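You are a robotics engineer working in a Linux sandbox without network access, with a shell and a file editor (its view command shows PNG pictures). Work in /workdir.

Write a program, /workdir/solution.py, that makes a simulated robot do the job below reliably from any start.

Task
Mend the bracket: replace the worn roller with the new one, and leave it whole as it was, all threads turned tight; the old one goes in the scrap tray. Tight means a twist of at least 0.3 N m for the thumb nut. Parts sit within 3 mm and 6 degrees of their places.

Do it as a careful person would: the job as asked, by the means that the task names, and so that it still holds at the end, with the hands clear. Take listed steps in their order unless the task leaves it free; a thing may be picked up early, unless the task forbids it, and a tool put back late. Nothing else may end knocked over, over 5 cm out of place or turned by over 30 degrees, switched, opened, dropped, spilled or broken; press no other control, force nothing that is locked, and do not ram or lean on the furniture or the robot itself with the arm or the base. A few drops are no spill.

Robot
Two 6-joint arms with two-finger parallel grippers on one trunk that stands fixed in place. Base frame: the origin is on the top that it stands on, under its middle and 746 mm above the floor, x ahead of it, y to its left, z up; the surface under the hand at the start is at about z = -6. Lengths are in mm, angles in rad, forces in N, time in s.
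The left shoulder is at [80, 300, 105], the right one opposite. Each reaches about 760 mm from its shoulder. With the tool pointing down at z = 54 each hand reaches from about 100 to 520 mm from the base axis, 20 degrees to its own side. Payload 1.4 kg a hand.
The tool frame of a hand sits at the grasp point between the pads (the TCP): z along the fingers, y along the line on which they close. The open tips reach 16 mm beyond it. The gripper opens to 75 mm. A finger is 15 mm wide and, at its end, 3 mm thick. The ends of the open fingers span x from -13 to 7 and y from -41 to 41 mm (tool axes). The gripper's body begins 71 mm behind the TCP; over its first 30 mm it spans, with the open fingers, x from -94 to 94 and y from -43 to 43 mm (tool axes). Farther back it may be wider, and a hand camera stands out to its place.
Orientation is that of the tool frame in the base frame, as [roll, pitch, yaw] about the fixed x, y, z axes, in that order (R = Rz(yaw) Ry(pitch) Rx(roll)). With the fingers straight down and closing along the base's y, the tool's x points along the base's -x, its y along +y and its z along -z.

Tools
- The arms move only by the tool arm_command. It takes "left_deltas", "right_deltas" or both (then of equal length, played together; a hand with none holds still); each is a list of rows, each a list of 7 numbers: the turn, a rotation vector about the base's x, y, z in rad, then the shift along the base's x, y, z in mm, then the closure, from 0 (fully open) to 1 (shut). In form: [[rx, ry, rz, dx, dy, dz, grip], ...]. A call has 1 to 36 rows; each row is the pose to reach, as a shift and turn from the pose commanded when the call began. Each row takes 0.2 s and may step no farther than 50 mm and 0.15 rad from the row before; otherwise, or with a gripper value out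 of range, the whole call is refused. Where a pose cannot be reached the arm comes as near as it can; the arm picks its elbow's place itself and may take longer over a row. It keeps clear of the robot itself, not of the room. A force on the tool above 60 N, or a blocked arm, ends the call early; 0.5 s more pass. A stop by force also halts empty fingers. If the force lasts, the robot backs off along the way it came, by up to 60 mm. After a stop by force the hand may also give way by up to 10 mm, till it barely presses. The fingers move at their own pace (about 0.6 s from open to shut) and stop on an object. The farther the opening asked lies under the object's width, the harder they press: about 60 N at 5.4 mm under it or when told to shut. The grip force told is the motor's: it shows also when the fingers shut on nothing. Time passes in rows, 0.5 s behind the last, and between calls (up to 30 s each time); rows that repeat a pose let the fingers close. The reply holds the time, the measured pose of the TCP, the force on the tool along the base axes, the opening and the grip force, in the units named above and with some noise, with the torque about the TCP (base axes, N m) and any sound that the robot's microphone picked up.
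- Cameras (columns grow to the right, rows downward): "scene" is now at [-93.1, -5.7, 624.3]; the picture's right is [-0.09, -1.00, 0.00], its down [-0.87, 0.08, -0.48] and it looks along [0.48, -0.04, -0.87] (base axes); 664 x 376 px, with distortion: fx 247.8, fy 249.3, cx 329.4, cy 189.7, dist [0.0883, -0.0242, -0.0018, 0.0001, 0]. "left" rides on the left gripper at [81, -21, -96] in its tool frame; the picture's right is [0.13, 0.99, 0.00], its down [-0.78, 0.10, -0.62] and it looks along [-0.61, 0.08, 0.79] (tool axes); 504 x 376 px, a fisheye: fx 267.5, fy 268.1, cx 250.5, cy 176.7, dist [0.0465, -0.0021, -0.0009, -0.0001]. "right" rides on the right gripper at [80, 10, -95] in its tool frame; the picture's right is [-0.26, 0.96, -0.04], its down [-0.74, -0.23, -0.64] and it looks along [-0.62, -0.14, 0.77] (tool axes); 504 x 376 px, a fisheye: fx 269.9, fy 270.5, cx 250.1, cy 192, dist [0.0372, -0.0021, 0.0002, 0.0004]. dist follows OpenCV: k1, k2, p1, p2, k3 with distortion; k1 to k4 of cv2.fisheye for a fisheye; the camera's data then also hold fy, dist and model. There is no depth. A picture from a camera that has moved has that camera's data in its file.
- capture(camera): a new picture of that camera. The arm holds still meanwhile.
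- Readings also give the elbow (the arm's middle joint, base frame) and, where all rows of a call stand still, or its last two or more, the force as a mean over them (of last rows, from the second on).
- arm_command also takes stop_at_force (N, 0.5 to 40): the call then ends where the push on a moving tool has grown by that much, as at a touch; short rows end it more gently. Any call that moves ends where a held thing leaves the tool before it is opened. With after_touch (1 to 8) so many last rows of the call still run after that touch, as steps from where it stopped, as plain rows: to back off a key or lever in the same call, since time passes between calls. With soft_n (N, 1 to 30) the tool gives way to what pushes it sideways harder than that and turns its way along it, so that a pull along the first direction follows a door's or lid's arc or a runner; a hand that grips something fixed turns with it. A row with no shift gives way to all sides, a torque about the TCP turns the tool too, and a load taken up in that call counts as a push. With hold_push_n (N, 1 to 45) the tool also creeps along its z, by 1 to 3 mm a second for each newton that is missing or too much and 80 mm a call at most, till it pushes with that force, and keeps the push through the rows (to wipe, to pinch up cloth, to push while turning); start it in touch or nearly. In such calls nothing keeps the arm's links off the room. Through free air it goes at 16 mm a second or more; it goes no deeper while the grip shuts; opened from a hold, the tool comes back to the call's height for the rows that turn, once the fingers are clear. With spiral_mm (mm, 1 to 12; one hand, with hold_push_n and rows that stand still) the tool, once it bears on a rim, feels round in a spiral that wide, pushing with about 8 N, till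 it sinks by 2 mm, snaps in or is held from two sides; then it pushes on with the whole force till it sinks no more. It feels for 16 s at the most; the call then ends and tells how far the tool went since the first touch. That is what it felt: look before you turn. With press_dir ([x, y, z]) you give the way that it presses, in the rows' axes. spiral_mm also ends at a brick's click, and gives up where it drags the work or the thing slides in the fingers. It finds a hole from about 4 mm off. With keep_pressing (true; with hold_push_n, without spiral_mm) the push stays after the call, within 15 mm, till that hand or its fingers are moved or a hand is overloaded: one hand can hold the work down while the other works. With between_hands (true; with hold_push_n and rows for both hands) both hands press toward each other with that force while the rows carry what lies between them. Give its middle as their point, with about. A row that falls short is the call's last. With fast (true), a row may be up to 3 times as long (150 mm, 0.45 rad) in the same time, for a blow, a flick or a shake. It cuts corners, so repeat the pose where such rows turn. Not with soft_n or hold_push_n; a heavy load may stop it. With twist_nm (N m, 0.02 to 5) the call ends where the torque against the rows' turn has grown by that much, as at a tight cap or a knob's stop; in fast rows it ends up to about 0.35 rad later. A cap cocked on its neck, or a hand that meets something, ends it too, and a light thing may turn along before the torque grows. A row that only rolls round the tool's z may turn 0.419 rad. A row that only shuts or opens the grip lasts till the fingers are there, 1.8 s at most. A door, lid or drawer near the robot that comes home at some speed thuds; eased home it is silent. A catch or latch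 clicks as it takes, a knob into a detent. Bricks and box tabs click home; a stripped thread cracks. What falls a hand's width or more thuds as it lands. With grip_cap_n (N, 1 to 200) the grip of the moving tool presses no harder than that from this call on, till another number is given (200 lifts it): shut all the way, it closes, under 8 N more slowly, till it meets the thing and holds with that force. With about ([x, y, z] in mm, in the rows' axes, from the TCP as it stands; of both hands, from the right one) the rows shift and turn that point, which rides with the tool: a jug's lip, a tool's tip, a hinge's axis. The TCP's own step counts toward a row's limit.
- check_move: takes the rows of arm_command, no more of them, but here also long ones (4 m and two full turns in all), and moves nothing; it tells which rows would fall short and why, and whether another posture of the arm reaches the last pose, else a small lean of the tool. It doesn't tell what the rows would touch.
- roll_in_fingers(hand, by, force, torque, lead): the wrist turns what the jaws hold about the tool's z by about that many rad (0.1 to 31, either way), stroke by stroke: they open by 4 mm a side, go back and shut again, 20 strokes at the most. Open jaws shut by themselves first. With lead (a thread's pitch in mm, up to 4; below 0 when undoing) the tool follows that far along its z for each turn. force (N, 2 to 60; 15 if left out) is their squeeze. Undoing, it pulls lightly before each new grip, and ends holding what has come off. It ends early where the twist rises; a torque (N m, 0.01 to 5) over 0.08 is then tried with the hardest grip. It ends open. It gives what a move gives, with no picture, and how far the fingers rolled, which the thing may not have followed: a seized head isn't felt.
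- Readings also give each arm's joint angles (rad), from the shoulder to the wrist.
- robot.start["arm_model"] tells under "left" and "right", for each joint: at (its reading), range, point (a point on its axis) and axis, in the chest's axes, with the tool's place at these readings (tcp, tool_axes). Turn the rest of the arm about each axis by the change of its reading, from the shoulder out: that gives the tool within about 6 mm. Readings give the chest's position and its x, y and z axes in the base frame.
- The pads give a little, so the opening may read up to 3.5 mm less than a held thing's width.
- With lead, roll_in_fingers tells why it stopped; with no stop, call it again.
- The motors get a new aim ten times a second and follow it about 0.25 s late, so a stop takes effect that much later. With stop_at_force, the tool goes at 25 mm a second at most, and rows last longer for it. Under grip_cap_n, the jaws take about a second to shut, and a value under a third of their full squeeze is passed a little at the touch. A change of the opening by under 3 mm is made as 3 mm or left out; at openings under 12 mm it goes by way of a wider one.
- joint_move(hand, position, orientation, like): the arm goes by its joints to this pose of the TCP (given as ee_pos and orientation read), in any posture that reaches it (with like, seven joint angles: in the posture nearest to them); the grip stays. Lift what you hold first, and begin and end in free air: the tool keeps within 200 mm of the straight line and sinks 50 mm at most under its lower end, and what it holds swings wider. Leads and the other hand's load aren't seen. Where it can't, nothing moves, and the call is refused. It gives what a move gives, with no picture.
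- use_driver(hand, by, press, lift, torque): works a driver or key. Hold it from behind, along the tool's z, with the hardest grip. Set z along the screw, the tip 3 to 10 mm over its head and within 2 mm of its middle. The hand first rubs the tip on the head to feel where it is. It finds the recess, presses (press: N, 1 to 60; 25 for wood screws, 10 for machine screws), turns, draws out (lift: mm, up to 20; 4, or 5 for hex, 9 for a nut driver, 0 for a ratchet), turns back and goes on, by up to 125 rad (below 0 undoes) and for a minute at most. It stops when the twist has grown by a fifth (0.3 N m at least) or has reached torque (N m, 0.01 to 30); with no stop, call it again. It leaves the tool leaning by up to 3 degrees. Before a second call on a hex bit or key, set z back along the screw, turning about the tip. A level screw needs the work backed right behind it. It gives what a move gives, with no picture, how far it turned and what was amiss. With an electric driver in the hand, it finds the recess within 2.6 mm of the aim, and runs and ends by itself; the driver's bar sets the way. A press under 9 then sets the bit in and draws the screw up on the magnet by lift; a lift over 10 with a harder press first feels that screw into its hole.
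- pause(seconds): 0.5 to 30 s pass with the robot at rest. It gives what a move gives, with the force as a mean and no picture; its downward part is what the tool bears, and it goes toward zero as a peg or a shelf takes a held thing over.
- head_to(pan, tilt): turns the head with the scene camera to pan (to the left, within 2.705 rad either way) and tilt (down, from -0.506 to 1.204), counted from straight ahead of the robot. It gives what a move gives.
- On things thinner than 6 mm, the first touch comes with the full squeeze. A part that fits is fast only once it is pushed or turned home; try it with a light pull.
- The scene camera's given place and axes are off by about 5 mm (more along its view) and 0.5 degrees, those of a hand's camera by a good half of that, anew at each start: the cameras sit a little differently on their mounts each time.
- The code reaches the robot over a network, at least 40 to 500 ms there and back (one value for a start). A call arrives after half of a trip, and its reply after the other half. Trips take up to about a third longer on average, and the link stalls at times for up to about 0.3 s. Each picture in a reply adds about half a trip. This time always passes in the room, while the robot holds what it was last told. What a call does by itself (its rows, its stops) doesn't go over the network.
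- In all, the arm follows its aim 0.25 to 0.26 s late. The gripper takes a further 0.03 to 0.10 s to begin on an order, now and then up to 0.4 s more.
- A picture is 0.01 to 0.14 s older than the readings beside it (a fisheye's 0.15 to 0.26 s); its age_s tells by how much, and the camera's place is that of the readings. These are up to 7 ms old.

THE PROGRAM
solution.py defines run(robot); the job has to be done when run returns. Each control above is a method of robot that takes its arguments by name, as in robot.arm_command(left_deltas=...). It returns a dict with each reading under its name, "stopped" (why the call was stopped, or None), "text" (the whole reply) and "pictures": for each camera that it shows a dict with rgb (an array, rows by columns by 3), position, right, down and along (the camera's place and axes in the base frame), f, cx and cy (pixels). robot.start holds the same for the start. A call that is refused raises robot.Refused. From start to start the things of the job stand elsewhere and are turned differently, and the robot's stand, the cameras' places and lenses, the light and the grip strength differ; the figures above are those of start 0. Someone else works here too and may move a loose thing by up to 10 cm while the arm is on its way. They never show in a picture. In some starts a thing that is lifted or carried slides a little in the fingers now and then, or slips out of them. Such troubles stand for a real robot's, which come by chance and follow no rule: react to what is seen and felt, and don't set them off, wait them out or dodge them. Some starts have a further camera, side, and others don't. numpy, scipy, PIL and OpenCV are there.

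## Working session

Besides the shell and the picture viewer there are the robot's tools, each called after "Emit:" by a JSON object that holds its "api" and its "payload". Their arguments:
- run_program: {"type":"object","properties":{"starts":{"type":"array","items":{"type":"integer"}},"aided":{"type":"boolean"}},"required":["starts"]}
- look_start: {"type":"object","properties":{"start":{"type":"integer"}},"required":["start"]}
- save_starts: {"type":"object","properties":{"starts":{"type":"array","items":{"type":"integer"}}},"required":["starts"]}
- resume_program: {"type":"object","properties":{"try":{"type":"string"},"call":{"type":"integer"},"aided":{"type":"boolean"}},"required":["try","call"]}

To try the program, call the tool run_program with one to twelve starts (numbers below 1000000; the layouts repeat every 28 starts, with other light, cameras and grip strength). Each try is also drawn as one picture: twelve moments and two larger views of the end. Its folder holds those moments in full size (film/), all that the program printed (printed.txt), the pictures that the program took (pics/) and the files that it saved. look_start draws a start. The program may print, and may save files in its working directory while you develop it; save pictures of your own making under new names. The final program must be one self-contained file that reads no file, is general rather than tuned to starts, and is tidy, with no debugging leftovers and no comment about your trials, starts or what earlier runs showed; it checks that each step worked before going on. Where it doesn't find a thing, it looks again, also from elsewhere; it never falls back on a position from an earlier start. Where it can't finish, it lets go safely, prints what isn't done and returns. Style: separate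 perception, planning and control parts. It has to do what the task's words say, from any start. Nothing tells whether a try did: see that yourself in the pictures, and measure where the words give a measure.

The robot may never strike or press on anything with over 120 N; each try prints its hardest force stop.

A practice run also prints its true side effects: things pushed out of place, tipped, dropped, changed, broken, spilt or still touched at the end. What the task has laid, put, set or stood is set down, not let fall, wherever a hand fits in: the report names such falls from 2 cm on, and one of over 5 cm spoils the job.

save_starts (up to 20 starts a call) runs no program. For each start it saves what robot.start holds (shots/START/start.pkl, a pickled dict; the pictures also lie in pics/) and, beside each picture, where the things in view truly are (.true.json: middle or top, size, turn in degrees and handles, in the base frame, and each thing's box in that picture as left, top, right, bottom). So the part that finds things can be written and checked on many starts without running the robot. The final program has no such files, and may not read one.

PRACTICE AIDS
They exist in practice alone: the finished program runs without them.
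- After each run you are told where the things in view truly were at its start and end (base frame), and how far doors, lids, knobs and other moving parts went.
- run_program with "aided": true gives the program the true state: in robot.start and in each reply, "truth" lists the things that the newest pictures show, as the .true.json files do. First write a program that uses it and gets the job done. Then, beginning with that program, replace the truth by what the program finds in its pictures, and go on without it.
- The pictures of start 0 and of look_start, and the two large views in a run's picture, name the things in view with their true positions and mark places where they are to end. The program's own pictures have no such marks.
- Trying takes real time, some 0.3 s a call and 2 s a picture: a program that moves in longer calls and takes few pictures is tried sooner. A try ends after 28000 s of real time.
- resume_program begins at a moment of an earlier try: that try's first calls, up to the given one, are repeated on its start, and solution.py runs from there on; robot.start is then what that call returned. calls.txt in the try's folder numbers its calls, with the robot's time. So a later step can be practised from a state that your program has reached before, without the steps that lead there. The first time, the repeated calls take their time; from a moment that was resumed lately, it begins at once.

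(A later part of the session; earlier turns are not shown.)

```bash
cd /workdir && cat src/g_scene.py
```

```text
# ======================================================================================
# Perception: where the things are
# ======================================================================================

FOUND = 0.72  # the share of a part's edges that has to show in a picture
FOUND_TIPPED = 0.57  # the same for a part of a vivid colour that has tipped over into its own shadow
UNSEATED = 0.01  # the rise of a part that is at its seat but not known to be home


class Part:
    """One part. It is held by an arm, on its post at some rise over its seat, lying at a pose, or lost."""

    def __init__(self, name, kind, post=0.0, rise=0.0):
        self.name, self.kind, self.post, self.rise = name, kind, post, rise
        self.pose = self.holder = self.grip = self.first_grip = self.grip_doubt = self.last_at = None
        self.holes, self.misses, self.is_askew = {post + x for x in kind.holes}, [], False

    @property
    def seated(self):
        return self.rise == 0 and not self.holder

    @property
    def span(self):
        return self.kind.span(inv(self.grip))

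    def take(self, arm, grasp):
        self.grip = self.first_grip = inv(grasp)
        self.grip_doubt = spread(1.0, 0.3, 0.5, 0.005, 0.008, 1e-4 if self.kind.is_round else 0.006)
        self.holder, self.pose, self.rise, self.is_askew, arm.load = arm, None, None, False, self

    def lose(self, pose):
        self.pose, self.rise, self.last_at = None, None, pose[:3, 3]

    def miss(self, pose):
        """Notes that it couldn't be picked up where it was seen."""
        self.misses.append(pose[:3, 3])
        self.lose(pose)

    def misses_at(self, point):
        return sum(norm(point - miss) < 25 for miss in self.misses)


class Scene:
    """What is known of the bracket, its parts, the tray and the table, and the looking that updates it."""

    def __init__(self, robot, calibration, arms):
        self.robot, self.calibration, self.arms = robot, calibration, arms
        self.parts = {(kind, post): Part(name, kind, post) for post in (-POST_X, POST_X) for name, kind in (
            ("retaining ring", RING), ("spacer", SPACER), ("bush", BUSH), ("thumb nut", NUT))}
        self.parts[BRACE, 0] = Part("axle brace", BRACE)
        self.parts[IDLER, 0] = Part("idler arm", IDLER)
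        self.tray, self.bracket_found = None, False
        self.bare, self.shaded = np.zeros((2, *GRID.shape[:2]), bool)
        self.fixed_cameras = [name for name in robot.start["pictures"] if name not in calibration.chains]
        for arm in arms:
            mount, quality = find_mount(robot.start["pictures"][arm.side], arm.stated_mount, arm.opening)
            calibration.mounts[arm.side] = mount if quality > 0.5 else arm.stated_mount

    @property
    def size(self):
        return self.calibration.size

    def on_bracket(self, x, z, y=0.0):
        return self.calibration.bracket @ pose_of(np.array([x, y, z]) * self.size)

    def seat(self, part):
        return self.on_bracket(part.post, SEATS[part.kind])

    def pose(self, part):
        if part.holder:
            return part.holder.tool @ part.grip
        return part.pose if part.rise is None else raised(self.seat(part), part.rise)

    def bracket_model(self, but=None):
        parts = [part for part in self.parts.values() if part.seated and part is not but]
        return [(PLATE, self.calibration.bracket)] + [(part.kind.mounted, self.seat(part)) for part in parts]

    def loose_model(self, but=None, held=True):
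        parts = [part for part in self.parts.values() if part is not but and not part.seated
                 and (held if part.holder else self.pose(part) is not None)]
        return [(part.kind.solids, self.pose(part)) for part in parts] + [(TRAY, self.tray)] * (self.tray is not None)

    def over_plate(self, point):
        return (np.abs(apply(inv(self.calibration.bracket), point)[:2]) < PLATE[0].core * self.size).all()

    def in_tray(self, part):
        return part.pose is not None and (np.abs((inv(self.tray) @ part.pose)[:2, 3]) < TRAY[0].core).all()

    def photo(self, arm, picture=None):
        picture = picture or arm.picture()
        photo = Photo(picture, self.calibration.camera(arm.side, arm.angles))
        for corners in hand_pieces(arm.opening):
            photo.block(apply(arm.tool, corners), 3)
        for other in self.arms:
            if other is not arm:
                photo.block_balls(*other.balls())
        return photo

    def fixed_photos(self, pictures=None):
        for name in self.fixed_cameras:
            picture = (pictures or self.robot.capture(camera=name)["pictures"])[name]
            photo = Photo(picture, raised(stated_pose(picture), TABLE_UNDER_BASE))
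            for arm in self.arms:
                photo.block_balls(*arm.balls())
            yield photo

    def find_bracket(self, photo, guesses=None, doubt=spread(5, 5, 15, 0.01, 0.01, 0.03)):
        """Looks for the bracket near some guesses, or for the whole of it anywhere in a photo."""
        best, found = 0.62, None
        back = inv(self.calibration.bracket)
        for guess in guesses or bracket_guesses(photo):
            model = [(solids, guess @ back @ pose) for solids, pose in self.bracket_model()]
            match = photo.match(model, self.size, doubt, good=0.7)
            if match.quality > best and match.count > 150:
                pose = guess @ nudge(match.offset)
                best, found = match.quality, flat_pose(*photo.on_level(photo.pixels(pose[:3, 3]), 0)[:2], yaw_of(pose))
        if found is not None:
            self.calibration.place_bracket(found)
            self.bracket_found = True
        return found is not None

    def follow_bracket(self, photo):
        guesses = [self.calibration.bracket @ flat_pose(0, 0, yaw) for yaw in (0, -0.3, 0.3, -0.6, 0.6)]
        return self.find_bracket(photo, guesses, spread(45, 45, 8, 0.01, 0.01, 0.1))

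    def look_at_bracket(self, arm, shifts=(1, 10, 50)):
        """Corrects the calibration by a picture of the bracket, which may have shifted. None if it isn't seen."""
        calibration, picture = self.calibration, arm.picture()
        photo = self.photo(arm, picture)
        sensitivity = calibration.sensitivity(arm.side, arm.angles)

        def doubt(shift):
            return sensitivity @ calibration.doubt @ sensitivity.T + spread(shift, shift, 0, 0, 0, shift / 200)

        def surprise(shift):
            return match.offset @ np.linalg.solve(doubt(shift), match.offset) + np.linalg.slogdet(doubt(shift))[1]
        for shift in shifts:
            match = photo.match(self.bracket_model(), self.size, doubt(shift), self.loose_model(), good=0.75)
            if match.count * match.quality > 40 and match.quality > 0.6:
                calibration.loosen("bracket", min(shifts, key=surprise) * np.array([1, 1, 1 / 200]))
                calibration.learn(sensitivity, match)
                return self.photo(arm, picture)
        return None

    def blueness(self, pose, photos):
        """How blue the tyre of a roller at this pose looks."""
        samples = []
        for photo in photos:
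            eye = apply(inv(pose), photo.camera[:3, 3])
            band = [along(bearing(eye) + a) * 25 + UP * np.clip(eye[2], 6, 18) for a in np.linspace(-0.9, 0.9, 15)]
            points = apply(pose, np.array(band) * self.size)
            samples += list(photo.tones(points[photo.unhidden(points, self.bracket_model(), self.size)], BLUE))
        return np.median(samples) if samples else np.nan

    def darkness(self, points, photo):
        """How much darker than the bare table some points look."""
        table = GRID[self.bare][::20]
        table = table[photo.shows(table)]
        return np.median(photo.tones(points, DARK)) - np.median(photo.tones(table, DARK)) if len(table) else np.nan

    def has_colour(self, kind, pose, photo):
        """Tells the rollers apart, a nut's red top from its steel foot, and the brace and spacer from mere edges."""
        circle = np.array([along(angle) for angle in range(19)]) * self.size
        middle = apply(pose, kind.middle * self.size)
        if kind is NUT:
            eye = apply(inv(pose), photo.camera[:3, 3])
            is_red = photo.tones(apply(pose, circle * 6.6 + UP * NUT.height * self.size * (eye[2] > 0)), RED) > 0.5
            return abs(eye[2]) < 0.4 * norm(eye) or np.mean(is_red == (eye[2] > 0)) > 0.7
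        if kind is SPACER:
            change = photo.tones(middle + circle * kind.width, np.eye(3)) - photo.tones(middle, np.eye(3))
            stands_alone = np.mean((np.ptp(change, axis=1) < 0.1) & (change.min(1) > -0.1)) < 0.2
            is_dark = self.darkness(middle + 8.6 * circle @ pose[:3, :3].T, photo) > 1.0
            return not is_dark and (stands_alone or is_upright(pose) or at_cells(self.room(), middle) > 25)
        if kind is BRACE:
            return not self.darkness(apply(pose, np.linspace((-80, 0, 5), (80, 0, 5), 15)), photo) < 1.0
        return kind not in (ROLLER, WORN_ROLLER) or (self.blueness(pose, [photo]) > 0.25) == (kind is ROLLER)

    def name_rollers(self, photos):
        """Tells the worn roller from the sound one, whose tyre is blue, and adds them and the new one."""
        blueness = {post: self.blueness(self.on_bracket(post, SEATS[ROLLER]), photos) for post in (-POST_X, POST_X)}
        if not abs(blueness[POST_X] - blueness[-POST_X]) > 0.3:
            raise Trouble("the worn roller can't be told from the sound one")
        post = min(blueness, key=blueness.get)
        self.parts[ROLLER, -post] = Part("sound roller", ROLLER, -post)
        self.parts[ROLLER, post] = Part("new roller", ROLLER, post, rise=None)
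        self.parts[WORN_ROLLER, post] = Part("worn roller", WORN_ROLLER, post)
        return post

    def chart_table(self, photo):
        """Adds the bare table top that a photo shows to the chart, and passes the photo on."""
        if self.bracket_found:
            beside = (np.abs(apply(inv(self.calibration.bracket), GRID)[..., :2]) - PLATE[0].core).max(-1)
            sight = photo.camera[:3, 3] - GRID
            steep = sight[..., 2] > 0.88 * norm(sight, axis=-1)  # nothing tall can hide the table there
            sample = (self.bare | (beside < 80)) & steep if photo.lens.fisheye else (self.bare & steep) | (beside < 80)
            bare, shaded = Overhead(photo, 0).plain(sample & (beside > 10), 0.011)
            self.bare |= bare & (beside > 0)
            self.shaded |= shaded
        return photo

    def room(self):
        """For each cell, its distance from places that aren't known to be free of tall things; negative in them."""
        known = self.bare | (gap_to(self.bracket_model()[:1] + self.loose_model(held=False), self.size, GRID) < 25)
        enclosed = depth_in(depth_in(~known) < 65) > 65
        unknown = ndimage.binary_opening(~(known | (enclosed & self.shaded)), iterations=7)
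        return depth_in(~unknown) - depth_in(unknown)

    def is_free(self, kind, pose, photo):
        """Whether the table is still bare where a part is to lie. If not, the chart loses that place."""
        under = gap_to([(kind.solids, pose)], self.size, GRID) < 8
        things = self.bracket_model() + self.loose_model()
        points = GRID[under][photo.unhidden(GRID[under], things, self.size, margin=7)]
        free = (~at_cells(Overhead(photo, 0).plain(self.bare, 0.024)[0], points)).sum() < 12
        self.bare &= free | ~under
        return free

    def hints(self, part, photo):
        """Patches that look like a part, each as its pixel, the level under it and its bearing."""
        kind, supports = part.kind, self.bracket_model() + [(TRAY, self.tray)] * (self.tray is not None)
        levels, half = np.arange(100.0, -1, -1)[:, None], kind.cue.middle[2]
        alike = [apply(self.pose(other), other.kind.hull * self.size) for other in self.parts.values()
                 if other is not part and other.kind.shows(kind.colour) and self.pose(other) is not None]
        overhead = Overhead(self.chart_table(photo).without(alike), half)
        on_table = self.room() > -kind.cue.width
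        cues = [(kind.cue, kind.colour, on_table)]
        if kind is SPACER:  # against a bright ground only its bore stands out
            cues.append((kind.solids[-1], DARK, on_table & (gap_to(self.loose_model(but=part), self.size, GRID) > 3)))
        blobs = (sorted(((blob.likeness(solid), blob) for blob in overhead.blobs(colour, solid.width, 30, where)),
                        key=score_of, reverse=True) for solid, colour, where in cues)
        for likeness, blob in itertools.chain.from_iterable(blobs):
            pixel = photo.pixels(blob.middle + UP * half)
            ray = photo.on_level(pixel, levels + half)
            first = np.argmax((gap_to(supports, self.size, ray - UP * half) < 1) | (levels[:, 0] == 0))
            if likeness > 0.2 and gap_to(supports, self.size, ray[first]) > 1 and part.misses_at(ray[first]) < 2:
                yield pixel, levels[first, 0], blob.yaw

    def could_lie(self, part, pose, others):
        """Whether a part at this pose rests on something, and isn't sunk into the table, the bracket or its twin."""
        kind, size = part.kind, self.size
        feet, middle = apply(pose, kind.hull * size), apply(pose, kind.middle * size)
        if kind.is_round:
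            feet = np.array([[*middle[:2], feet[:, 2].min()]])
            posts = [self.on_bracket(x, z)[:3, 3] for x in (-POST_X, POST_X) for z in np.arange(0, POST_TOP, 4)]
            if gap_to([(kind.solids, pose)], size, np.array(posts)).min() < 2:
                return False
        taken = self.bracket_model() + [other for other in others if other[0] is kind.solids]
        return -8 < np.minimum(feet[:, 2], gap_to(others, size, feet)).min() < 7 and gap_to(taken, size, middle) > 0

    def fit(self, part, photo, guess, doubts, least_shown):
        """The quality and the pose of a loose part's match near a guess that errs along and about level axes."""
        kind, others = part.kind, self.bracket_model() + self.loose_model(but=part)
        frame = levelled(guess @ pose_of(kind.cue.middle * self.size))
        if norm((frame - photo.camera)[:3, 3]) > 17 * kind.width or \
                photo.shows(apply(guess, kind.hull * self.size)).mean() < least_shown:
            return 0, guess
        sight = np.linspace(apply(guess, kind.hull[::8] * self.size), photo.camera[:3, 3], 20)
        near = [([solid], pose) for solids, pose in others for solid in solids
                if gap_to([([solid], pose)], self.size, sight).min() < 25]
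        match = photo.match([([], frame), (kind.solids, guess)], self.size, spread(*doubts), near, good=0.85)
        pose = frame @ nudge(match.offset) @ inv(frame) @ guess
        credible = match.count > kind.width and (np.abs(match.offset) < 4 * np.array(doubts))[2:].all()
        credible = credible and self.has_colour(kind, pose, photo) and self.could_lie(part, pose, others)
        quality = match.quality + 0.08 * (kind is NUT)  # its knurls stray from a round outline
        return quality * credible, levelled(pose) if pose[2, 2] > np.cos(0.04) else pose

    def fits(self, part, photo, hint, fall=None):
        """Fits of a part at a hint, as it would lie level and upright, or after a fall."""
        kind, (pixel, level, yaw), (roll, pitch) = part.kind, hint, fall or (0, 0)
        lie = kind.resting(pose_of(turn=(0, pitch, 0)) @ pose_of(turn=(roll, 0, 0)), self.size, level)
        middle = apply(lie, kind.cue.middle * self.size)
        if not kind.is_round:
            turns, turn = (2, 0.08) if kind.cue.core.any() else (12, 0.18)
            doubts = (10, 6, 6, 0.25, 0.08, turn) if fall else (10, 6, 2, 0.01, 0.01, turn)
        elif abs(lie[2, 2]) < 0.5:
            turns, doubts = 8, (3, 3, 1, 0.1, 1e-4, 0.25)
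        else:
            turns, doubts = 1, (5, 5, 5, 0.25, 0.25, 1e-4) if fall == PROPPED else (5, 5, 1, 0.002, 0.002, 1e-4)
        for turn in np.arange(turns) * 2 * np.pi / turns:
            place = flat_pose(*photo.on_level(pixel, middle[2])[:2], yaw + turn)
            quality, pose = self.fit(part, photo, place @ flat_pose(*-middle[:2]) @ lie, doubts, 0.8)
            yield quality - 0.06 * bool(fall) - 0.08 * (kind.is_round and fall == PROPPED), pose

    def refit(self, part, photo):
        """The fit of a part near where it lay last. It needs less proof than a new find, the less if found anew."""
        tilt = 0.002 if part.pose[2, 2] > 0.9999 else 0.05
        doubts = (4, 4, 0.5, tilt, tilt, tilt) if part.kind.is_round else (4, 4, 2, tilt + 0.008, tilt + 0.008, 0.03)
        quality, pose = self.fit(part, photo, part.pose, doubts, 0.3)
        credit = (0.17 if part.kind.is_round else 0.1) if is_upright(pose) else 0.05
        return quality + credit + 0.15 * (part.misses_at(pose[:3, 3]) > 0), pose

    def spot(self, part, photo):
        """Looks for a loose part in a photo, first where it lay last, and notes its pose."""
        best = (0, None) if part.pose is None else self.refit(part, photo)
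        if best[0] < FOUND or not is_upright(best[1]):
            hints, room = list(self.hints(part, photo))[:25 if part.kind is SPACER else 4], self.room()
            for falls, hint in [([None], hint) for hint in hints] + [(part.kind.falls, hint) for hint in hints[:4]]:
                fits = (fit for fall in falls if best[0] < 0.9 for fit in self.fits(part, photo, hint, fall))
                on_table = (fit for fit in fits if at_cells(room, fit[1][:3, 3]) > 20 - 1.3 * part.kind.cue.width)
                best = max([best, *on_table], key=score_of)
        if best[0] >= FOUND or (part.kind.is_vivid and best[0] >= FOUND_TIPPED and not is_upright(best[1])):
            part.pose = best[1]
            return True
        return self.spot_in_tray(part, photo)

    def spot_in_tray(self, part, photo):
        """Looks for the worn roller as a patch of its size that covers the tray's red floor."""
        if part.kind is not WORN_ROLLER or self.tray is None:
            return False
        points = GRID + 20 * UP
        floor = (np.abs(apply(inv(self.tray), GRID)[..., :2]) < TRAY[0].core - 8).all(-1) & photo.shows(points)
        redness = photo.tones(points, RED)
        red = np.percentile(redness[floor], 80) if floor.sum() > 600 else 0
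        depth = depth_in(floor & ndimage.binary_closing(redness < 0.75 * red, iterations=2))
        if red < 0.65 or not 20 < depth.max() < 40:
            return False
        part.pose = flat_pose(*GRID[depth == depth.max()][0, :2], z=TRAY_FLOOR)
        return True

    def spot_tray(self, photo):
        tray = find_tray(photo)
        self.tray = self.tray if tray is None else tray
        return tray is not None

    def gauge(self, part, photo):
        """Measures how a held part sits in the fingers. Tells whether it was seen there."""
        model = [([solid.tinted(EITHER) for solid in part.kind.solids], self.pose(part))]
        loose = spread(3, 0.5, 3, 0.01, 0.04, 1e-4 if part.kind.is_round else 0.015)
        match = photo.match(model, self.size, loose, good=0.85)
        if match.quality < 0.55 or match.offset[2] > 5 or norm(match.offset[:3]) > 12:
            return False
        expected = six_of(inv(part.grip) @ part.first_grip)
        surprise = match.offset - expected
        if surprise @ np.linalg.solve(part.grip_doubt + inv(match.information + inv(loose)), surprise) > 30:
            part.first_grip = part.grip = part.grip @ nudge(match.offset)
        else:
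            firmness = inv(part.grip_doubt)
            blend = np.linalg.solve(match.information + firmness, match.pull + firmness @ expected)
            part.grip = part.grip @ nudge(blend)
        return True

    def match_on_post(self, part, photo, rise, doubt):
        model = [(part.kind.mounted, raised(self.seat(part), rise))]
        others = self.bracket_model(but=part) + self.loose_model(but=part)
        tilt = 0.02 if rise else 0.005
        return photo.match(model, self.size, spread(0.4, 0.4, doubt, tilt, tilt, 0.005), others, good=0.85)

    def height_over_seat(self, part, photo):
        """How far a part that is on its post stands above its seat; None if it isn't seen there."""
        best = 0.48, None
        for guess in np.arange(0, POST_TOP - SEATS[part.kind], 8):
            if best[0] < 0.8:
                match = self.match_on_post(part, photo, guess, 4)
                rise = guess + match.offset[2]
                best = max(best, ((match.quality - 0.15 * bool(guess)) * (rise > -4), rise), key=score_of)
        return best[1]

    def missing_under(self, part, photo):
        """The part on which this one is to lie, if a photo shows that it is gone."""
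        below = [other for other in self.parts.values()
                 if other.seated and other.last_at is not None and other.holes & part.holes]
        for other in sorted(below, key=lambda other: SEATS[other.kind])[-1:]:
            match = self.match_on_post(other, photo, 0, 2)
            if match.count >= 15 and match.quality < 0.25:
                return other
        return None
```

```bash
cd /workdir && cat src/c_parts.py; cat tools/dev.py tools/rec.py tools/drop.py; ls runs | tail -14
```

```text
# Rolls and pitches at which a part may come to rest other than level and upright.
PROPPED, ON_SIDE, ON_OTHER_SIDE, UPSIDE_DOWN = (0, 0), (np.pi / 2, 0), (-np.pi / 2, 0), (np.pi, 0)


def bore(radius, height, tint, x=0.0):
    return [hole(radius, end, tint, (x, 0)) for end in (0, height)]


class Kind:
    """A sort of part: its solids from its underside up, where the fingertips go and how hard they squeeze.

    It is looked for by the colour of one solid, its cue. Its falls are the ways in which it may lie
    after one. A soft part may be squashed by no more than its give.
    """

    def __init__(self, solids, colour, grip_height, squeeze, grip_x=0.0, holes=(0.0,),
                 cue=0, falls=(PROPPED, ON_SIDE), give=np.inf):
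        body = solids[0]
        self.solids, self.colour, self.squeeze = solids, colour, squeeze
        self.holes, self.cue, self.falls, self.give = holes, solids[cue], falls, give
        self.grip_point = np.array([grip_x, 0.0, grip_height])
        self.is_round, self.is_vivid = not body.core.any(), colour in (RED, GREEN, BLUE, YELLOW)
        self.middle, self.width, self.body_top = body.middle, body.width, body.profile[-1, 1]
        rims = [solid.outline(1000 * UP)[0] for solid in solids]
        self.body_hull, self.hull = rims[0], np.vstack(rims)
        self.height = self.hull[:, 2].max()
        self.mounted = [body.tinted(colour) if cue == 0 else body]  # how it looks on the bracket, its holes filled
        self.mounted += [solid for solid in solids[1:] if solid.radius > 7 or solid.at[0] not in holes]

    def shows(self, colour):
        return max(np.dot(colour, self.colour), np.dot(colour, self.solids[0].tint)) > 0.2

    def span(self, grasp):
        """Its size between the fingers of a tool at this pose in its frame."""
        return self.width if abs(grasp[2, 1]) < 0.7 else self.body_top

    def pinched(self, grasp, size):
        """A tool's pose in the part's frame once the fingers have squared and centred it."""
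        across, point = grasp[:3, 1], np.r_[self.grip_point[:2], self.middle[2]] * size
        axis = across * ([1, 1, 0] if self.is_round else np.abs(across) == np.abs(across).max())
        axis /= norm(axis)
        grasp = turned(grasp, np.cross(across, axis) / np.sinc(np.arccos(min(across @ axis, 1)) / np.pi), point)
        grasp = pose_of(axis * (axis @ (point - grasp[:3, 3]))) @ grasp
        return flat_pose(0, 0, np.pi / 2 - bearing(axis)) @ grasp if self.is_round else grasp

    def resting(self, pose, size, level=0.0):
        """The pose, raised or lowered till the part touches a level."""
        return raised(pose, level - apply(pose, self.hull * size)[:, 2].min())


# The bracket's frame lies on the table under the middle of the plate; the idler sits on the post at -x.
POST_X, PIN_X, PULLEY_X = 95.0, -58.0, -15.9
PLATE_TOP, SHANK_TOP, PIN_TOP, POST_TOP = 15.45, 67.2, 86.3, 109.0
THREAD_PITCH, THREAD_LENGTH = 1.25, 6.3

POSTS = [Solid(drum(*section), None, (x, 0)) for x in (-POST_X, POST_X)
         for section in ((11, PLATE_TOP, 24), (6, 24, SHANK_TOP), (4, SHANK_TOP, POST_TOP))]
PLATE = [Solid([(0, PLATE_TOP)], EITHER, core=(149.9, 59.9)),
         Solid([(0, PLATE_TOP)], EITHER, (0, -41.9), core=(50.2, 8.2)),
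         Solid(drum(1, 0, PLATE_TOP - 0.5), None, core=(149, 59), gap=50),
         *(hole(3.4, PLATE_TOP, LIGHT, (x, y)) for x in (-138.4, 138.4) for y in (-42, 42)), *POSTS]

ROLLER = Kind([Solid(drum(27.75, 0, 24.2, 2), BLUE), *bore(21.2, 24.2, BLUE)], BLUE, 14.0, 25)
WORN_ROLLER = Kind([Solid(drum(27.75, 0, 24.2, 2), EITHER), *bore(21.2, 24.2, DARK)], DRAB, 14.0, 25)
RING = Kind([Solid(drum(14.65, 0, 8.1), YELLOW, gap=2), *bore(6.3, 8.1, LIGHT)], YELLOW, 3.0, 40)
SPACER = Kind([Solid(drum(11.05, 0, 12.1), EITHER, gap=2), *bore(6.25, 12.1, LIGHT)], LIGHT, 5.0, 20)
BUSH = Kind([Solid(drum(11.45, 0, 8.8), DARK_GREEN, gap=2), *bore(4.4, 8.8, LIGHT)], GREEN, 3.5, 15, give=3.5)
NUT = Kind([Solid(drum(14.55, 5.8, 20, 1), RED, gap=2), hole(3.9, 0, LIGHT), hole(3.9, 20, RED),
            Solid(drum(9.3, 0, 5.8), EITHER)], RED, 9.5, 20, falls=(PROPPED, ON_SIDE, UPSIDE_DOWN))
BRACE = Kind([Solid(drum(11.2, 0, 10), DARK, core=(100.7, 3.5)), Solid(drum(12, 10, 18.1), None, (POST_X, 0)),
              *bore(4.5, 10, LIGHT, -POST_X), *bore(4.5, 18.1, LIGHT, POST_X),
              Solid([(2.8, 17)], LIGHT, (PIN_X, 0), gap=1.2)], DARK, 2.5, 50, holes=(-POST_X, POST_X),
             falls=(PROPPED, ON_SIDE, ON_OTHER_SIDE, UPSIDE_DOWN))
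IDLER = Kind([Solid(drum(7.3, 0, 8), YELLOW, (-57.5, 0), core=(44.5, 5.55)), *bore(3.55, 8, YELLOW, PIN_X),
              *bore(4.5, 8, YELLOW, -POST_X), Solid(drum(21, 8.9, 31.4), EITHER, (PULLEY_X, 0)),
              Solid(drum(6.05, 31.4, 32.6), DARK, (PULLEY_X, 0), gap=2)], LIGHT, 3.3, 50, -70.0, (-POST_X, PIN_X),
             cue=-2, falls=(PROPPED, (0.9, -0.1), (-0.9, -0.1), (np.pi / 2, -0.1), (-np.pi / 2, -0.1), (np.pi, -0.3)))

TRAY_FLOOR, TRAY_HEIGHT = 4.0, 27.0
TRAY = [Solid(drum(2, 0, TRAY_FLOOR - 0.5), None, core=(66, 56), gap=50)]
TRAY += [Solid(drum(3, 0, TRAY_HEIGHT), None, at, core, gap=50) for side in (1, -1)
         for at, core in (((0, 55 * side), (65, 0)), ((65 * side, 0), (0, 55)))]

# What sits on a post from the bottom up, each with the height of its underside.
SEATS = {ROLLER: 23.8, WORN_ROLLER: 23.8, RING: 48.4, SPACER: 56.5, BRACE: 69.0, IDLER: 79.0, BUSH: 87.1, NUT: 96.0}


import sys,glob,types,pickle,numpy as np,cv2
sys.path.insert(0,'/workdir/tools')
from sheet import sheet
np.set_printoptions(precision=2,suppress=True,linewidth=200)
def load(files=None):
    src=''.join(open(f).read() for f in (files or sorted(glob.glob('/workdir/src/*.py'))))
    open('/workdir/view/built.py','w').write(src)
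    m=types.ModuleType('built'); sys.modules['built']=m; exec(compile(src,'/workdir/view/built.py','exec'),m.__dict__); return m
def draw(photo,pts=None,z=2,rot=True,col=(0,255,0),im=None):
    if im is None: im=cv2.resize(photo.rgb.clip(0,255).astype(np.uint8)[:,:,::-1],None,fx=z,fy=z,interpolation=cv2.INTER_CUBIC)
    if pts is not None and len(pts):
        for u in photo.pixels(pts): cv2.circle(im,tuple(np.round(((u+0.5)*z-0.5)*8).astype(int)),7,col,-1,cv2.LINE_AA,3)
    return cv2.rotate(im,cv2.ROTATE_180) if rot else im
class FakeRobot:
    class Refused(Exception): pass
    def check_move(s,**k): return {'text':'every row is in reach'}
def state(m,run,k):
    R=FakeRobot()
    class U(pickle.Unpickler):
        def persistent_load(s,key): return R if key=='robot' else m.__dict__[key]
    n,start,d=U(open(f'/workdir/runs/{run}/state{k}.pkl','rb')).load()
    R.start=start
    j=m.Job.__new__(m.Job); j.__dict__.update(d)
    for p in j.scene.parts.values():
        for k,v in dict(last_at=None,misses=[],is_askew=False,holes={p.post+x for x in p.kind.holes}).items(): p.__dict__.setdefault(k,v)
    j.planner.__dict__.setdefault('failed_presses',[]); j.scene.__dict__.setdefault('shaded',j.scene.bare&False)
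    return j
def log(run):
    start,L=pickle.load(open(f'/workdir/runs/{run}/log.pkl','rb')); return start,{e[4]:e for e in L}
def pic(L,n):
    p=dict(list(L[n][2]['pictures'].values())[0]); p['rgb']=cv2.imdecode(p['rgb'],1); return p
def at_pic(m,j,L,n):
    "sets the arm to where it was at capture n and gives the photo"
    side=L[n][1]['camera']; arm=[a for a in j.arms if a.side==side][0]
    for k in range(n,min(L)-1,-1):
        if 'left_opening' in L[k][2]:
            for a in j.arms: a._read(L[k][2])
            break
    p=pic(L,n); arm.angles=arm.chain.inverse(m.stated_pose(p)@m.inv(arm.stated_mount),arm.angles)
    return j.scene.photo(arm,p)


# ---- development only: records every call, traces, checkpoints
import pickle as _pickle, time as _time, traceback as _tb, sys as _sys
_T0=_time.time()
class _Rec:
    def __init__(s,robot): s._r=robot; s.start=robot.start; s.Refused=robot.Refused; s.log=[]; s.truth=robot.start.get('truth'); s.n=0; s.views=[]; s.t=0; s.last=robot.start
    def __getattr__(s,name):
        def call(**kw):
            t=_time.time(); s.n+=1
            if t-_T0>7000: print('CUT OFF'); raise SystemExit
            r=getattr(s._r,name)(**kw); q=dict(r); s.truth=r.get('truth',s.truth); s.t=r.get('time',s.t); s.last=r if 'left_opening' in r else s.last
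            q['pictures']={k:{**p,'rgb':cv2.imencode('.png',p['rgb'])[1]} for k,p in r.get('pictures',{}).items()}
            for p in r.get('pictures',{}).values(): p['n']=s.n
            s.log.append((name,kw,q,_time.time()-t,s.n))
            ex=[l[:230] for l in r['text'].split('\n') if not l.startswith(('left_','right_','time','chest','head','taken','stops so far','every row is in')) and 'joints allow' not in l]
            if ex: print('   #',s.n,name,ex)
            return r
        return call
_G=globals(); _J=[None]; _R=[None]
class _P(_pickle.Pickler):
    def persistent_id(s,o):
        if isinstance(o,_Rec): return 'robot'
        if isinstance(o,(Kind,type)):
            for k,v in _G.items():
                if v is o and (isinstance(o,Kind) or o.__module__==Kind.__module__): return k
class _U(_pickle.Unpickler):
    def persistent_load(s,k): return _R[0] if k=='robot' else _G[k]
def _st(a):
    sc=_J[0].scene; B=inv(sc.calibration.bracket); T=B@a.tool; e=six_of(inv(a.goal@TO_TIPS)@a.tool@TO_TIPS)*[1,1,1,1e3,1e3,1e3]
    t=f"{a.side[0]} tips {(tips_of(T)/sc.size).round(1)} err {e.round(1)} F {_R[0].last.get(a.side+'_ft_force')} Tz {a.twist} g {_R[0].last.get(a.side+'_grip_force')} o {a.opening}"
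    if a.load: P=B@sc.pose(a.load); t+=f" part {(apply(P,[(x*sc.size,0,0) for x in a.load.kind.holes])/sc.size).round(1).ravel()}"
    return t
def _trace(cls,name,after):
    f=getattr(cls,name)
    def g(*a,**k):
        r=f(*a,**k); t=after(r,*a,**k)
        if t: print(f' {_R[0].n} {name}',t)
        return r
    setattr(cls,name,g)
def _caller():
    f=_sys._getframe(); out=[]
    while f and len(out)<3:
        if f.f_code.co_name not in('g','<lambda>','_caller','follow','<genexpr>'): out.append(f.f_code.co_name)
        f=f.f_back
    return '<'.join(out)
_pi=Photo.__init__
def _init(s,picture,camera): _pi(s,picture,camera); s.n=picture.get('n',0)
Photo.__init__=_init
def _m(m,ph,model,size,doubt,others=(),good=1):
    mo=model[0][1]@nudge(m.offset)@inv(model[0][1])
    _R[0].views.append(dict(n=ph.n,tag=_caller(),camera=ph.camera,pose=mo@model[0][1],size=size,pts=ph.edges([(q,mo@p) for q,p in model],size,others)[0],blocked=np.packbits(ph.blocked)))
    return f"[{_caller()}] n={m.count} q={m.quality:.2f} {(m.offset*[1,1,1,57,57,57]).round(1)}"
_trace(Photo,'match',_m)
_trace(Arm,'play',lambda r,a,*x,**k:f'[{_caller()}] '+_st(a))
_trace(Scene,'gauge',lambda r,s,part,ph:f'{r} '+_st(part.holder))
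_trace(Scene,'spot',lambda r,s,part,ph,**k:f'{part.name} {r} '+(str(part.pose[:3,3].round(1)) if r else ''))
_at=Job.attempt; _K=[-1]
def _attempt(s,words,action):
    _J[0]=s; R=_R[0]
    if _K[0]<RESUME[1] if RESUME else False: _K[0]+=1; return True
    if STOP is not None and _K[0]>=STOP: raise SystemExit
    print(f'== step {_K[0]} {words} call {R.n} t {R.t} size {s.scene.size:.4f} bracket',s.scene.calibration.state[-3:]*[1,1,57.3]); _P(open(f'state{_K[0]}.pkl','wb')).dump((R.n,R.start,s.__dict__)); _K[0]+=1
    return _at(s,words,action)
Job.attempt=_attempt
_ji=Job.__init__
def _jinit(s,robot):
    if not RESUME: return _ji(s,robot)
    robot.n,robot.start,d=_U(open(f'/workdir/runs/{RESUME[0]}/state{RESUME[1]}.pkl','rb')).load(); _ji(s,robot); s.__dict__.update(d); s.arms[0].other,s.arms[1].other=s.arms[::-1]
Job.__init__=_jinit
_run=run
def run(robot):
    np.set_printoptions(precision=2,suppress=True,linewidth=250)
    R=_R[0]=_Rec(robot); t=_time.time(); out=_sys.stdout; _sys.stdout=open('trace.txt','w',buffering=1)
    try: _run(R)
    except SystemExit: pass
    except Exception: print('CRASH',_tb.format_exc().replace('\n','\nCRASH '))
    finally:
        _sys.stdout=out; L=open('trace.txt').read().split('\n')
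        print('\n'.join(l[:200] for l in L if l and not l.startswith((' ','==')))[-900:]); print([l[:60] for l in L if l.startswith('==')][-1:])
        _pickle.dump((R.start,R.log),open('log.pkl','wb')); _pickle.dump(R.views,open('views.pkl','wb')); print('real',round(_time.time()-t),'cpu',round(_time.process_time()))
Arm.sounds=""
Handler.holding=False
Part.is_askew=False
Part.last_at=None
Planner.failed_presses=[]
Arm.fell_short=False
Arm.twist=0
Arm.aim_is_unsure=False
Part.misses=[]

# ---- development only: lets carried parts fall on purpose, to practise finding them again
_travel=Arm.travel; _drops={}
def _dropping(self,tool,opening=None):
    if 'rng' not in _drops:
        _drops['rng']=r=np.random.default_rng(int(_R[0].start['pictures']['scene']['rgb'].sum())+DROP_SEED); _drops['todo']=list(r.choice(DROP_STEPS,DROP_COUNT,replace=DROP_COUNT>len(DROP_STEPS)))
    k=_K[0]-1
    if self.load and k in _drops['todo']:
        _drops['todo'].remove(k); up,over=self.overhead(self.goal),self.overhead(tool)
        way=self.line(self.goal,up,20); arc=self.arc(up,over); way+=arc[:int(len(arc)*_drops['rng'].uniform(0.1,1))]
        self.follow(way[:-2] or way); self.goal=way[-1]
        steps=self._steps([self.reach(t) for t in way[-2:]],1); rows=self._rows(steps)
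        for row in rows[self.side+'_deltas']: row[6]=float(1-(self.load.kind.width+8)/75)
        self.robot.arm_command(**rows); self.aim=steps[-1]; print('DROP',k,self.load.name,(apply(inv(self.calibration.bracket),tips_of(self.goal))).round())
        return self.open(self.load.kind.width+8)
    return _travel(self,tool,opening)
Arm.travel=_dropping
027_start210
027_start211
028_start212
028_start213
028_start214
028_start215
028_start216
028_start217
028_start218
028_start219
028_start220
028_start221
028_start222
028_start223
```

```bash
cd /workdir && for r in 215 218 221; do echo "--- $r"; grep -v '^ ' runs/028_start$r/trace.txt | cut -c1-110 | awk '!/^== step/ || /step (7|8|9|10|11|16) /' | uniq -c | head -34; done
```

```text
--- 215
      1 == step 7 take off the retaining ring call 347 t 739.1 size 0.9384 bracket [ 317.54 -126.06  -79.35]
      1 DROP 7 retaining ring [145. -86. 175.]
      1 While trying to take off the retaining ring: the retaining ring slipped out of the fingers
      1 == step 8 scrap the worn roller call 404 t 846.7 size 0.9389 bracket [ 317.08 -124.45  -79.2 ]
      1 == step 9 fit the new roller call 458 t 944.8 size 0.9390 bracket [ 317.55 -124.97  -79.24]
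      1 DROP 9 new roller [ 19. -15. 142.]
      1 While trying to fit the new roller: the new roller slipped out of the fingers
      1 == step 10 fit the retaining ring call 512 t 1035.7 size 0.9389 bracket [ 317.21 -124.71  -79.2 ]
      1 DROP 10 retaining ring [ 301. -193.  132.]
      1 While trying to fit the retaining ring: the retaining ring slipped out of the fingers
      2 While trying to fit the retaining ring: the retaining ring doesn't snap on this way up
      5 While trying to fit the retaining ring: there is no free place for the retaining ring
      1 Not done: fit the retaining ring; fit the spacer; fit the axle brace; fit the idler arm; fit the bush; fit the
      1 == step 11 lay down what is held call 749 t 1448.0 size 0.9383 bracket [ 317.4  -123.59  -79.32]
      8 While trying to lay down what is held: there is no free place for the retaining ring
--- 218
      1 DROP 3 bush [141. -87. 132.]
      1 While trying to take off the bush: the bush slipped out of the fingers
      1 == step 7 take off the retaining ring call 420 t 879.9 size 0.9880 bracket [ 340.61 -129.07  -43.76]
      1 DROP 7 retaining ring [-47. -50. 141.]
      1 While trying to take off the retaining ring: the retaining ring slipped out of the fingers
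      1 == step 8 scrap the worn roller call 482 t 991.9 size 0.9885 bracket [ 340.43 -128.77  -43.56]
      1 == step 9 fit the new roller call 534 t 1080.7 size 0.9885 bracket [ 340.58 -128.95  -43.54]
      1 == step 10 fit the retaining ring call 596 t 1180.6 size 0.9885 bracket [ 341.2  -129.62  -43.68]
      1 While trying to fit the retaining ring: the retaining ring doesn't snap on this way up
      7 While trying to fit the retaining ring: there is no free place for the retaining ring
      1 Not done: fit the retaining ring; fit the spacer; fit the axle brace; fit the idler arm; fit the bush; fit the
      1 == step 11 lay down what is held call 686 t 1319.4 size 0.9886 bracket [ 341.19 -128.7   -43.67]
      8 While trying to lay down what is held: there is no free place for the retaining ring
--- 221
      1 DROP 1 thumb nut [ 91.  -6. 145.]
      1 While trying to take off the thumb nut: the thumb nut slipped out of the fingers
      1 == step 7 take off the retaining ring call 372 t 622.9 size 0.9554 bracket [ 274.57 -199.66  -78.56]
      1 DROP 7 retaining ring [ 43. -13. 164.]
      1 While trying to take off the retaining ring: the retaining ring slipped out of the fingers
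      1 == step 8 scrap the worn roller call 430 t 711.5 size 0.9560 bracket [ 274.88 -200.25  -78.58]
      1 == step 9 fit the new roller call 478 t 779.5 size 0.9559 bracket [ 274.87 -200.03  -78.57]
      1 == step 10 fit the retaining ring call 513 t 827.6 size 0.9558 bracket [ 274.95 -200.2   -78.57]
      1 == step 11 fit the spacer call 549 t 877.2 size 0.9558 bracket [ 275.06 -200.24  -78.67]
      1 DROP 14 bush [150.   7. 132.]
      1 While trying to fit the bush: the bush slipped out of the fingers
      1 == step 16 fit the thumb nut call 704 t 1075.2 size 0.9545 bracket [ 274.77 -200.34  -78.58]
      1 DROP 16 thumb nut [177.  19. 146.]
      1 While trying to fit the thumb nut: the thumb nut slipped out of the fingers
      7 While trying to fit the thumb nut: there is no free place for the thumb nut
      1 Not done: fit the thumb nut; fit the thumb nut; take the hands clear
      8 While trying to lay down what is held: there is no free place for the thumb nut
```

```bash
cd /workdir && cat src/m_arm.py
```

```text
# ======================================================================================
# Control: one arm
# ======================================================================================

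class Arm:
    """Moves one hand to true poses and keeps track of what its motors were last told."""

    ROW_SHIFT, ROW_TURN, ROWS = 40.0, 0.14, 36
    JOINT_MARGIN = 0.025
    STIFFNESS = np.array([80.0, 80.0, 80.0, 10.0, 10.0, 5.0])  # N m / rad

    def __init__(self, robot, side, calibration):
        self.robot, self.side, self.calibration = robot, side, calibration
        self.chain = calibration.chains[side]
        self.foot = self.chain.foot
        self.stated_mount = inv(self.chain.rest_tool) @ stated_pose(robot.start["pictures"][side])
        self._read(robot.start)
        self.aim, self.asked_opening = self.angles, self.opening
        self.goal, self.trim, self.usual_trim = self.tool, np.zeros(6), np.zeros(6)
        self.rest, self.swing_radius = drawn_in(self, 0.0), DRAWN_IN
        self.load, self.sounds, self.other = None, "", None
        self.fell_short = self.aim_is_unsure = False

    def _read(self, reply):
        def reading(name):
            return reply[f"{self.side}_{name}"]
        pose = pose_of(reading("ee_pos"), Rotation.from_euler("xyz", reading("orientation")).as_rotvec())
        coarse = np.array(reading("joint angles"))[JOINTS]
        fine = self.chain.inverse(pose, coarse)
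        self.angles = coarse if fine is None else fine
        self.opening, self.squeeze, self.twist = reading("opening"), reading("grip_force"), reading("torque")[2]

    @property
    def tool(self):
        return self.calibration.tool(self.side, self.angles)

    def picture(self):
        picture = self.robot.capture(camera=self.side)["pictures"][self.side]
        self.angles = self.chain.inverse(stated_pose(picture) @ inv(self.stated_mount), self.angles)
        return picture

    def reach(self, tool):
        """Joint readings for a true tool pose, leant outward about the fingertips as far as the wrist needs."""
        axis = np.cross(along(bearing(tips_of(tool) - self.foot)), UP)
        lean, angles = 0.0, None
        while lean < 1.3:
            angles = self.calibration.angles_for(self.side, turned(tool, axis * lean, tips_of(tool)), angles)
            excess = 0.3 if angles is None else angles[3] - self.chain.limits[3, 1] + self.JOINT_MARGIN
            if excess < 0.003:
                return angles
            lean += excess / 3
        raise Trouble("a pose is out of the arm's reach")

    def misfit(self, tool):
        """By how much a pose would take a joint too near to its limit."""
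        angles = self.calibration.angles_for(self.side, tool)
        return 9.0 if angles is None else max(0.0, 2 * self.JOINT_MARGIN - self.chain.slack(angles))

    def _accepts(self, tools, others=()):
        try:
            rows = self._rows(map(self.reach, tools))
            rows.update(self.other._rows(map(self.other.reach, others)) if others else {})
        except Trouble:
            return False
        return "every row is in reach" in self.robot.check_move(**rows)["text"]

    def route(self, start, end):
        """A few poses on the way that the hand travels from a start to above an end."""
        return [start] + self.arc(self.overhead(start), self.overhead(end))[::-4][::-1]

    def may_go(self, *tools):
        """Whether the robot takes these poses, and the way to them, to be clear of itself."""
        return self._accepts(self.route(self.goal, tools[0]) + list(tools))

    def may_go_beside(self, rest, tools, other_tool):
        """The same, once the other hand has gone to a pose while this one waits at a rest."""
        first = self.other.route(self.other.goal, other_tool) + [other_tool]
        then = self.route(rest, tools[0]) + tools
        return self._accepts([rest] * len(first) + then, first + [other_tool] * len(then))

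    def balls(self, tool=None, opening=None):
        """Centres and radii of balls that cover the hand and the arm, as they are or with the tool at a pose."""
        angles = self.angles if tool is None else self.reach(tool)
        centres, radii = hand_balls(opening or self.opening, self.calibration.mounts[self.side])
        pivots = self.chain.forward(angles)[1]
        links = np.vstack([np.linspace(a, b, 9) for a, b in zip(pivots[:3], pivots[1:])])
        return (np.vstack([apply(self.calibration.tool(self.side, angles), centres), links]),
                np.r_[radii, np.full(len(links), 42.0)])

    def _rows(self, steps):
        origin, rows, last = self.chain.forward(self.aim)[0], [], np.zeros(3)
        closure = float(np.clip(1 - self.asked_opening / FULL_OPENING, 0, 1))
        for angles in steps:
            pose = self.chain.forward(angles)[0]
            turn = turn_between(origin, pose)
            last = turn * (1 - 2 * np.pi / norm(turn)) if norm(turn - last) > np.pi else turn
            rows.append(np.r_[last, (pose - origin)[:3, 3], closure].tolist())
        return {f"{self.side}_deltas": rows}

    def _steps(self, stops, pace):
        """Joint readings, one for each row, that lead through the stops."""
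        steps = [self.aim]
        for angles in stops:
            for count in itertools.count(1):
                between = np.linspace(steps[-1], angles, count + 1)
                poses = [self.chain.forward(a)[0] for a in between]
                moves = np.array([six_of(inv(a) @ b) for a, b in zip(poses, poses[1:])]).reshape(-1, 2, 3)
                if (norm(moves, axis=2) / pace <= [self.ROW_SHIFT, self.ROW_TURN]).all():
                    break
            steps += list(between[1:])
        return steps[1:]

    def _command(self, steps, options):
        """Makes one call of the robot, and tells why it was stopped."""
        reply = self.robot.arm_command(**self._rows(steps), **options)
        self._read(reply)
        self.other._read(reply)
        self.calibration.arm_moved(self.side)
        self.sounds += "".join(line for line in reply["text"].splitlines() if line.startswith("heard"))
        self.aim, self.fell_short, part = steps[-1], "out of reach" in reply["text"], self.load
        if reply["stopped"]:  # both hands are now commanded to where they were, still under load, at the stop
            for arm in (self, self.other):
                arm.aim, arm.aim_is_unsure = arm.angles, True
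        if part and (self.squeeze < 0.35 or self.opening < part.span * self.calibration.size - 7):
            self.goal = self.tool
            part.lose(self.tool @ part.grip)
            self.let_go()
            raise Trouble(f"the {part.name} slipped out of the fingers")
        return reply["stopped"] or ""

    def play(self, stops, **options):
        """Goes through a list of joint readings. Tells whether a twist ended it."""
        steps = list(np.clip(stops, *self.chain.limits.T))
        while steps:
            steps = self._steps(steps, 2.2 if options.get("fast") else 1)
            stop, done = self._command(steps[:self.ROWS], options), self.ROWS
            if "left the tool" in stop:  # this is also told of a soft part that only gives way
                done = max(1, int(re.search(r"\d+", stop)[0]) - 1)
            elif stop:
                self.goal = self.tool
                if "twist" in stop or "torque" in stop:
                    return True
                raise Trouble(f"the {self.side} arm was {stop}")
            steps = steps[done:]
        return False

    def follow(self, tools, opening=None, **options):
        self.asked_opening = self.asked_opening if opening is None else opening
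        stops = [self.reach(pose_of(self.trim[:3]) @ turned(tool, self.trim[3:], tips_of(tool))) for tool in tools]
        self.goal = tools[-1]
        twisted = self.play(stops, **options)
        if self.fell_short and np.abs(self.aim - self.angles).max() > 0.08:
            self.goal = self.tool
            self.play([self.angles])
            raise Trouble(f"the {self.side} arm falls short of its goal")
        return twisted

    @staticmethod
    def line(start, end, step):
        shift, turn = tips_of(end) - tips_of(start), turn_between(start, end)
        count = int(max(norm(shift) / step, norm(turn) / 0.12)) + 1
        return [pose_of(shift * share) @ turned(start, turn * share, tips_of(start))
                for share in np.linspace(0, 1, count + 1)[1:]]

    def arc(self, start, end):
        """A way round the arm's foot, drawn in for a wide swing, that keeps the wrist's roll in its range."""
        def polar(tool):
            tips = tips_of(tool) - self.foot
            swing, heading = bearing(tips), heading_of(tool)
            slant = rotation(-UP * swing) @ turn_between(hand_pose(tips, heading), tool)
            return np.r_[norm(tips[:2]), swing, tips[2], wrap(heading - swing), slant]
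        corners = [polar(start), polar(end)]
        if abs(corners[1][1] - corners[0][1]) > 0.45:
            radius = max(self.swing_radius, 240 * bool(self.load and not self.load.kind.is_round))
            corners[1:1] = [np.r_[min(corner[0], radius), corner[1:4], corner[4:] / 3] for corner in corners]
        tools = []
        for first, last in zip(corners, corners[1:]):
            change = last - first
            count = np.ceil(max(norm(change[:3] * [1, max(first[0], last[0]), 1]) / 28,
                                norm([change[1] + change[3], *change[4:]]) / 0.125))
            for radius, swing, height, roll, *slant in np.linspace(first, last, int(count) + 1)[1:]:
                tips = self.foot + along(swing) * radius + UP * height
                tools.append(turned(hand_pose(tips, swing + roll), rotation(UP * swing) @ slant, tips))
        return tools

    def move(self, tool, step=10.0, opening=None):
        """Goes straight to a pose, by about step mm a row."""
        self.trim = (self.trim + self.usual_trim) / 2
        self.follow(self.line(self.goal, tool, step), opening)

    def overhead(self, tool):
        """The pose straight above this one at which the hand and its load pass over the bracket."""
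        lowest = tips_of(tool)[2]
        if self.load:
            lowest = min(lowest, apply(tool @ self.load.grip, self.load.kind.hull * self.calibration.size)[:, 2].min())
        return raised(tool, max(0.0, CARRY - lowest))

    def travel(self, tool, opening=None):
        """Goes up, across and down to a pose."""
        up, over = self.overhead(self.goal), self.overhead(tool)
        if self.aim_is_unsure:  # in free air the hand rests where it is commanded
            self.follow(self.line(self.goal, up, 20) + [up])
            self.aim, self.usual_trim, self.aim_is_unsure = self.angles, np.zeros(6), False
        elif opening is not None and (up - self.goal)[2, 3] > 30:
            self.move(up, 20)
        self.trim = self.usual_trim
        self.follow(self.line(self.goal, up, 20) + self.arc(up, over) + self.line(over, tool, 18) + [tool], opening)
        if not self.load and self.aim[3] > max(self.angles[3] + 0.03, self.chain.limits[3, 1] - 0.05):
            self.chain.limits[3, 1] = max(self.angles[3] + 0.005, 1.4)  # the wrist has met its stop early
        self.settle(8.0)

    def settle(self, tolerance, lever=0.0):
        """Trims the command till the hand rests near its goal. A lever makes its attitude count as well."""
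        goal = self.calibration.tool(self.side, self.reach(self.goal))
        limit = np.array([4, 4, 6, 0.02, 0.02, 0.02])
        for last in (False, False, False, True):
            miss = np.r_[tips_of(goal) - tips_of(self.tool), turn_between(self.tool, goal)]
            self.usual_trim = 0.8 * self.usual_trim + 0.2 * np.clip(self.trim + miss, -limit, limit)
            if last or norm(miss * [1, 1, 0.8, lever / 3, lever / 3, lever]) < tolerance:
                break
            self.trim = np.clip(self.trim + 0.7 * miss, -2 * limit, 2 * limit)
            self.follow([self.goal])
        if norm(miss[:3]) > 10:
            self.goal, self.aim_is_unsure = self.tool, True
            raise Trouble(f"something is in the {self.side} hand's way")

    def lead_for(self, force, torque=(0, 0, 0)):
        """How far the motors' aim must lead the soft joints for the fingertips to exert a force and a torque."""
        tool, pivots, axes = self.chain.forward(self.angles)
        return (axes * (np.cross(tips_of(tool) - pivots, force) / 1000 + torque)).sum(1) / self.STIFFNESS

    def shut(self, squeeze, opening):
        self.asked_opening = max(0.0, opening)
        self.play([self.aim], grip_cap_n=squeeze)

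    def open(self, opening):
        self.asked_opening = opening
        self.play([self.aim])

    def let_go(self):
        part, self.load = self.load, None
        part.holder = None
        self.open(part.kind.width + 12)
```

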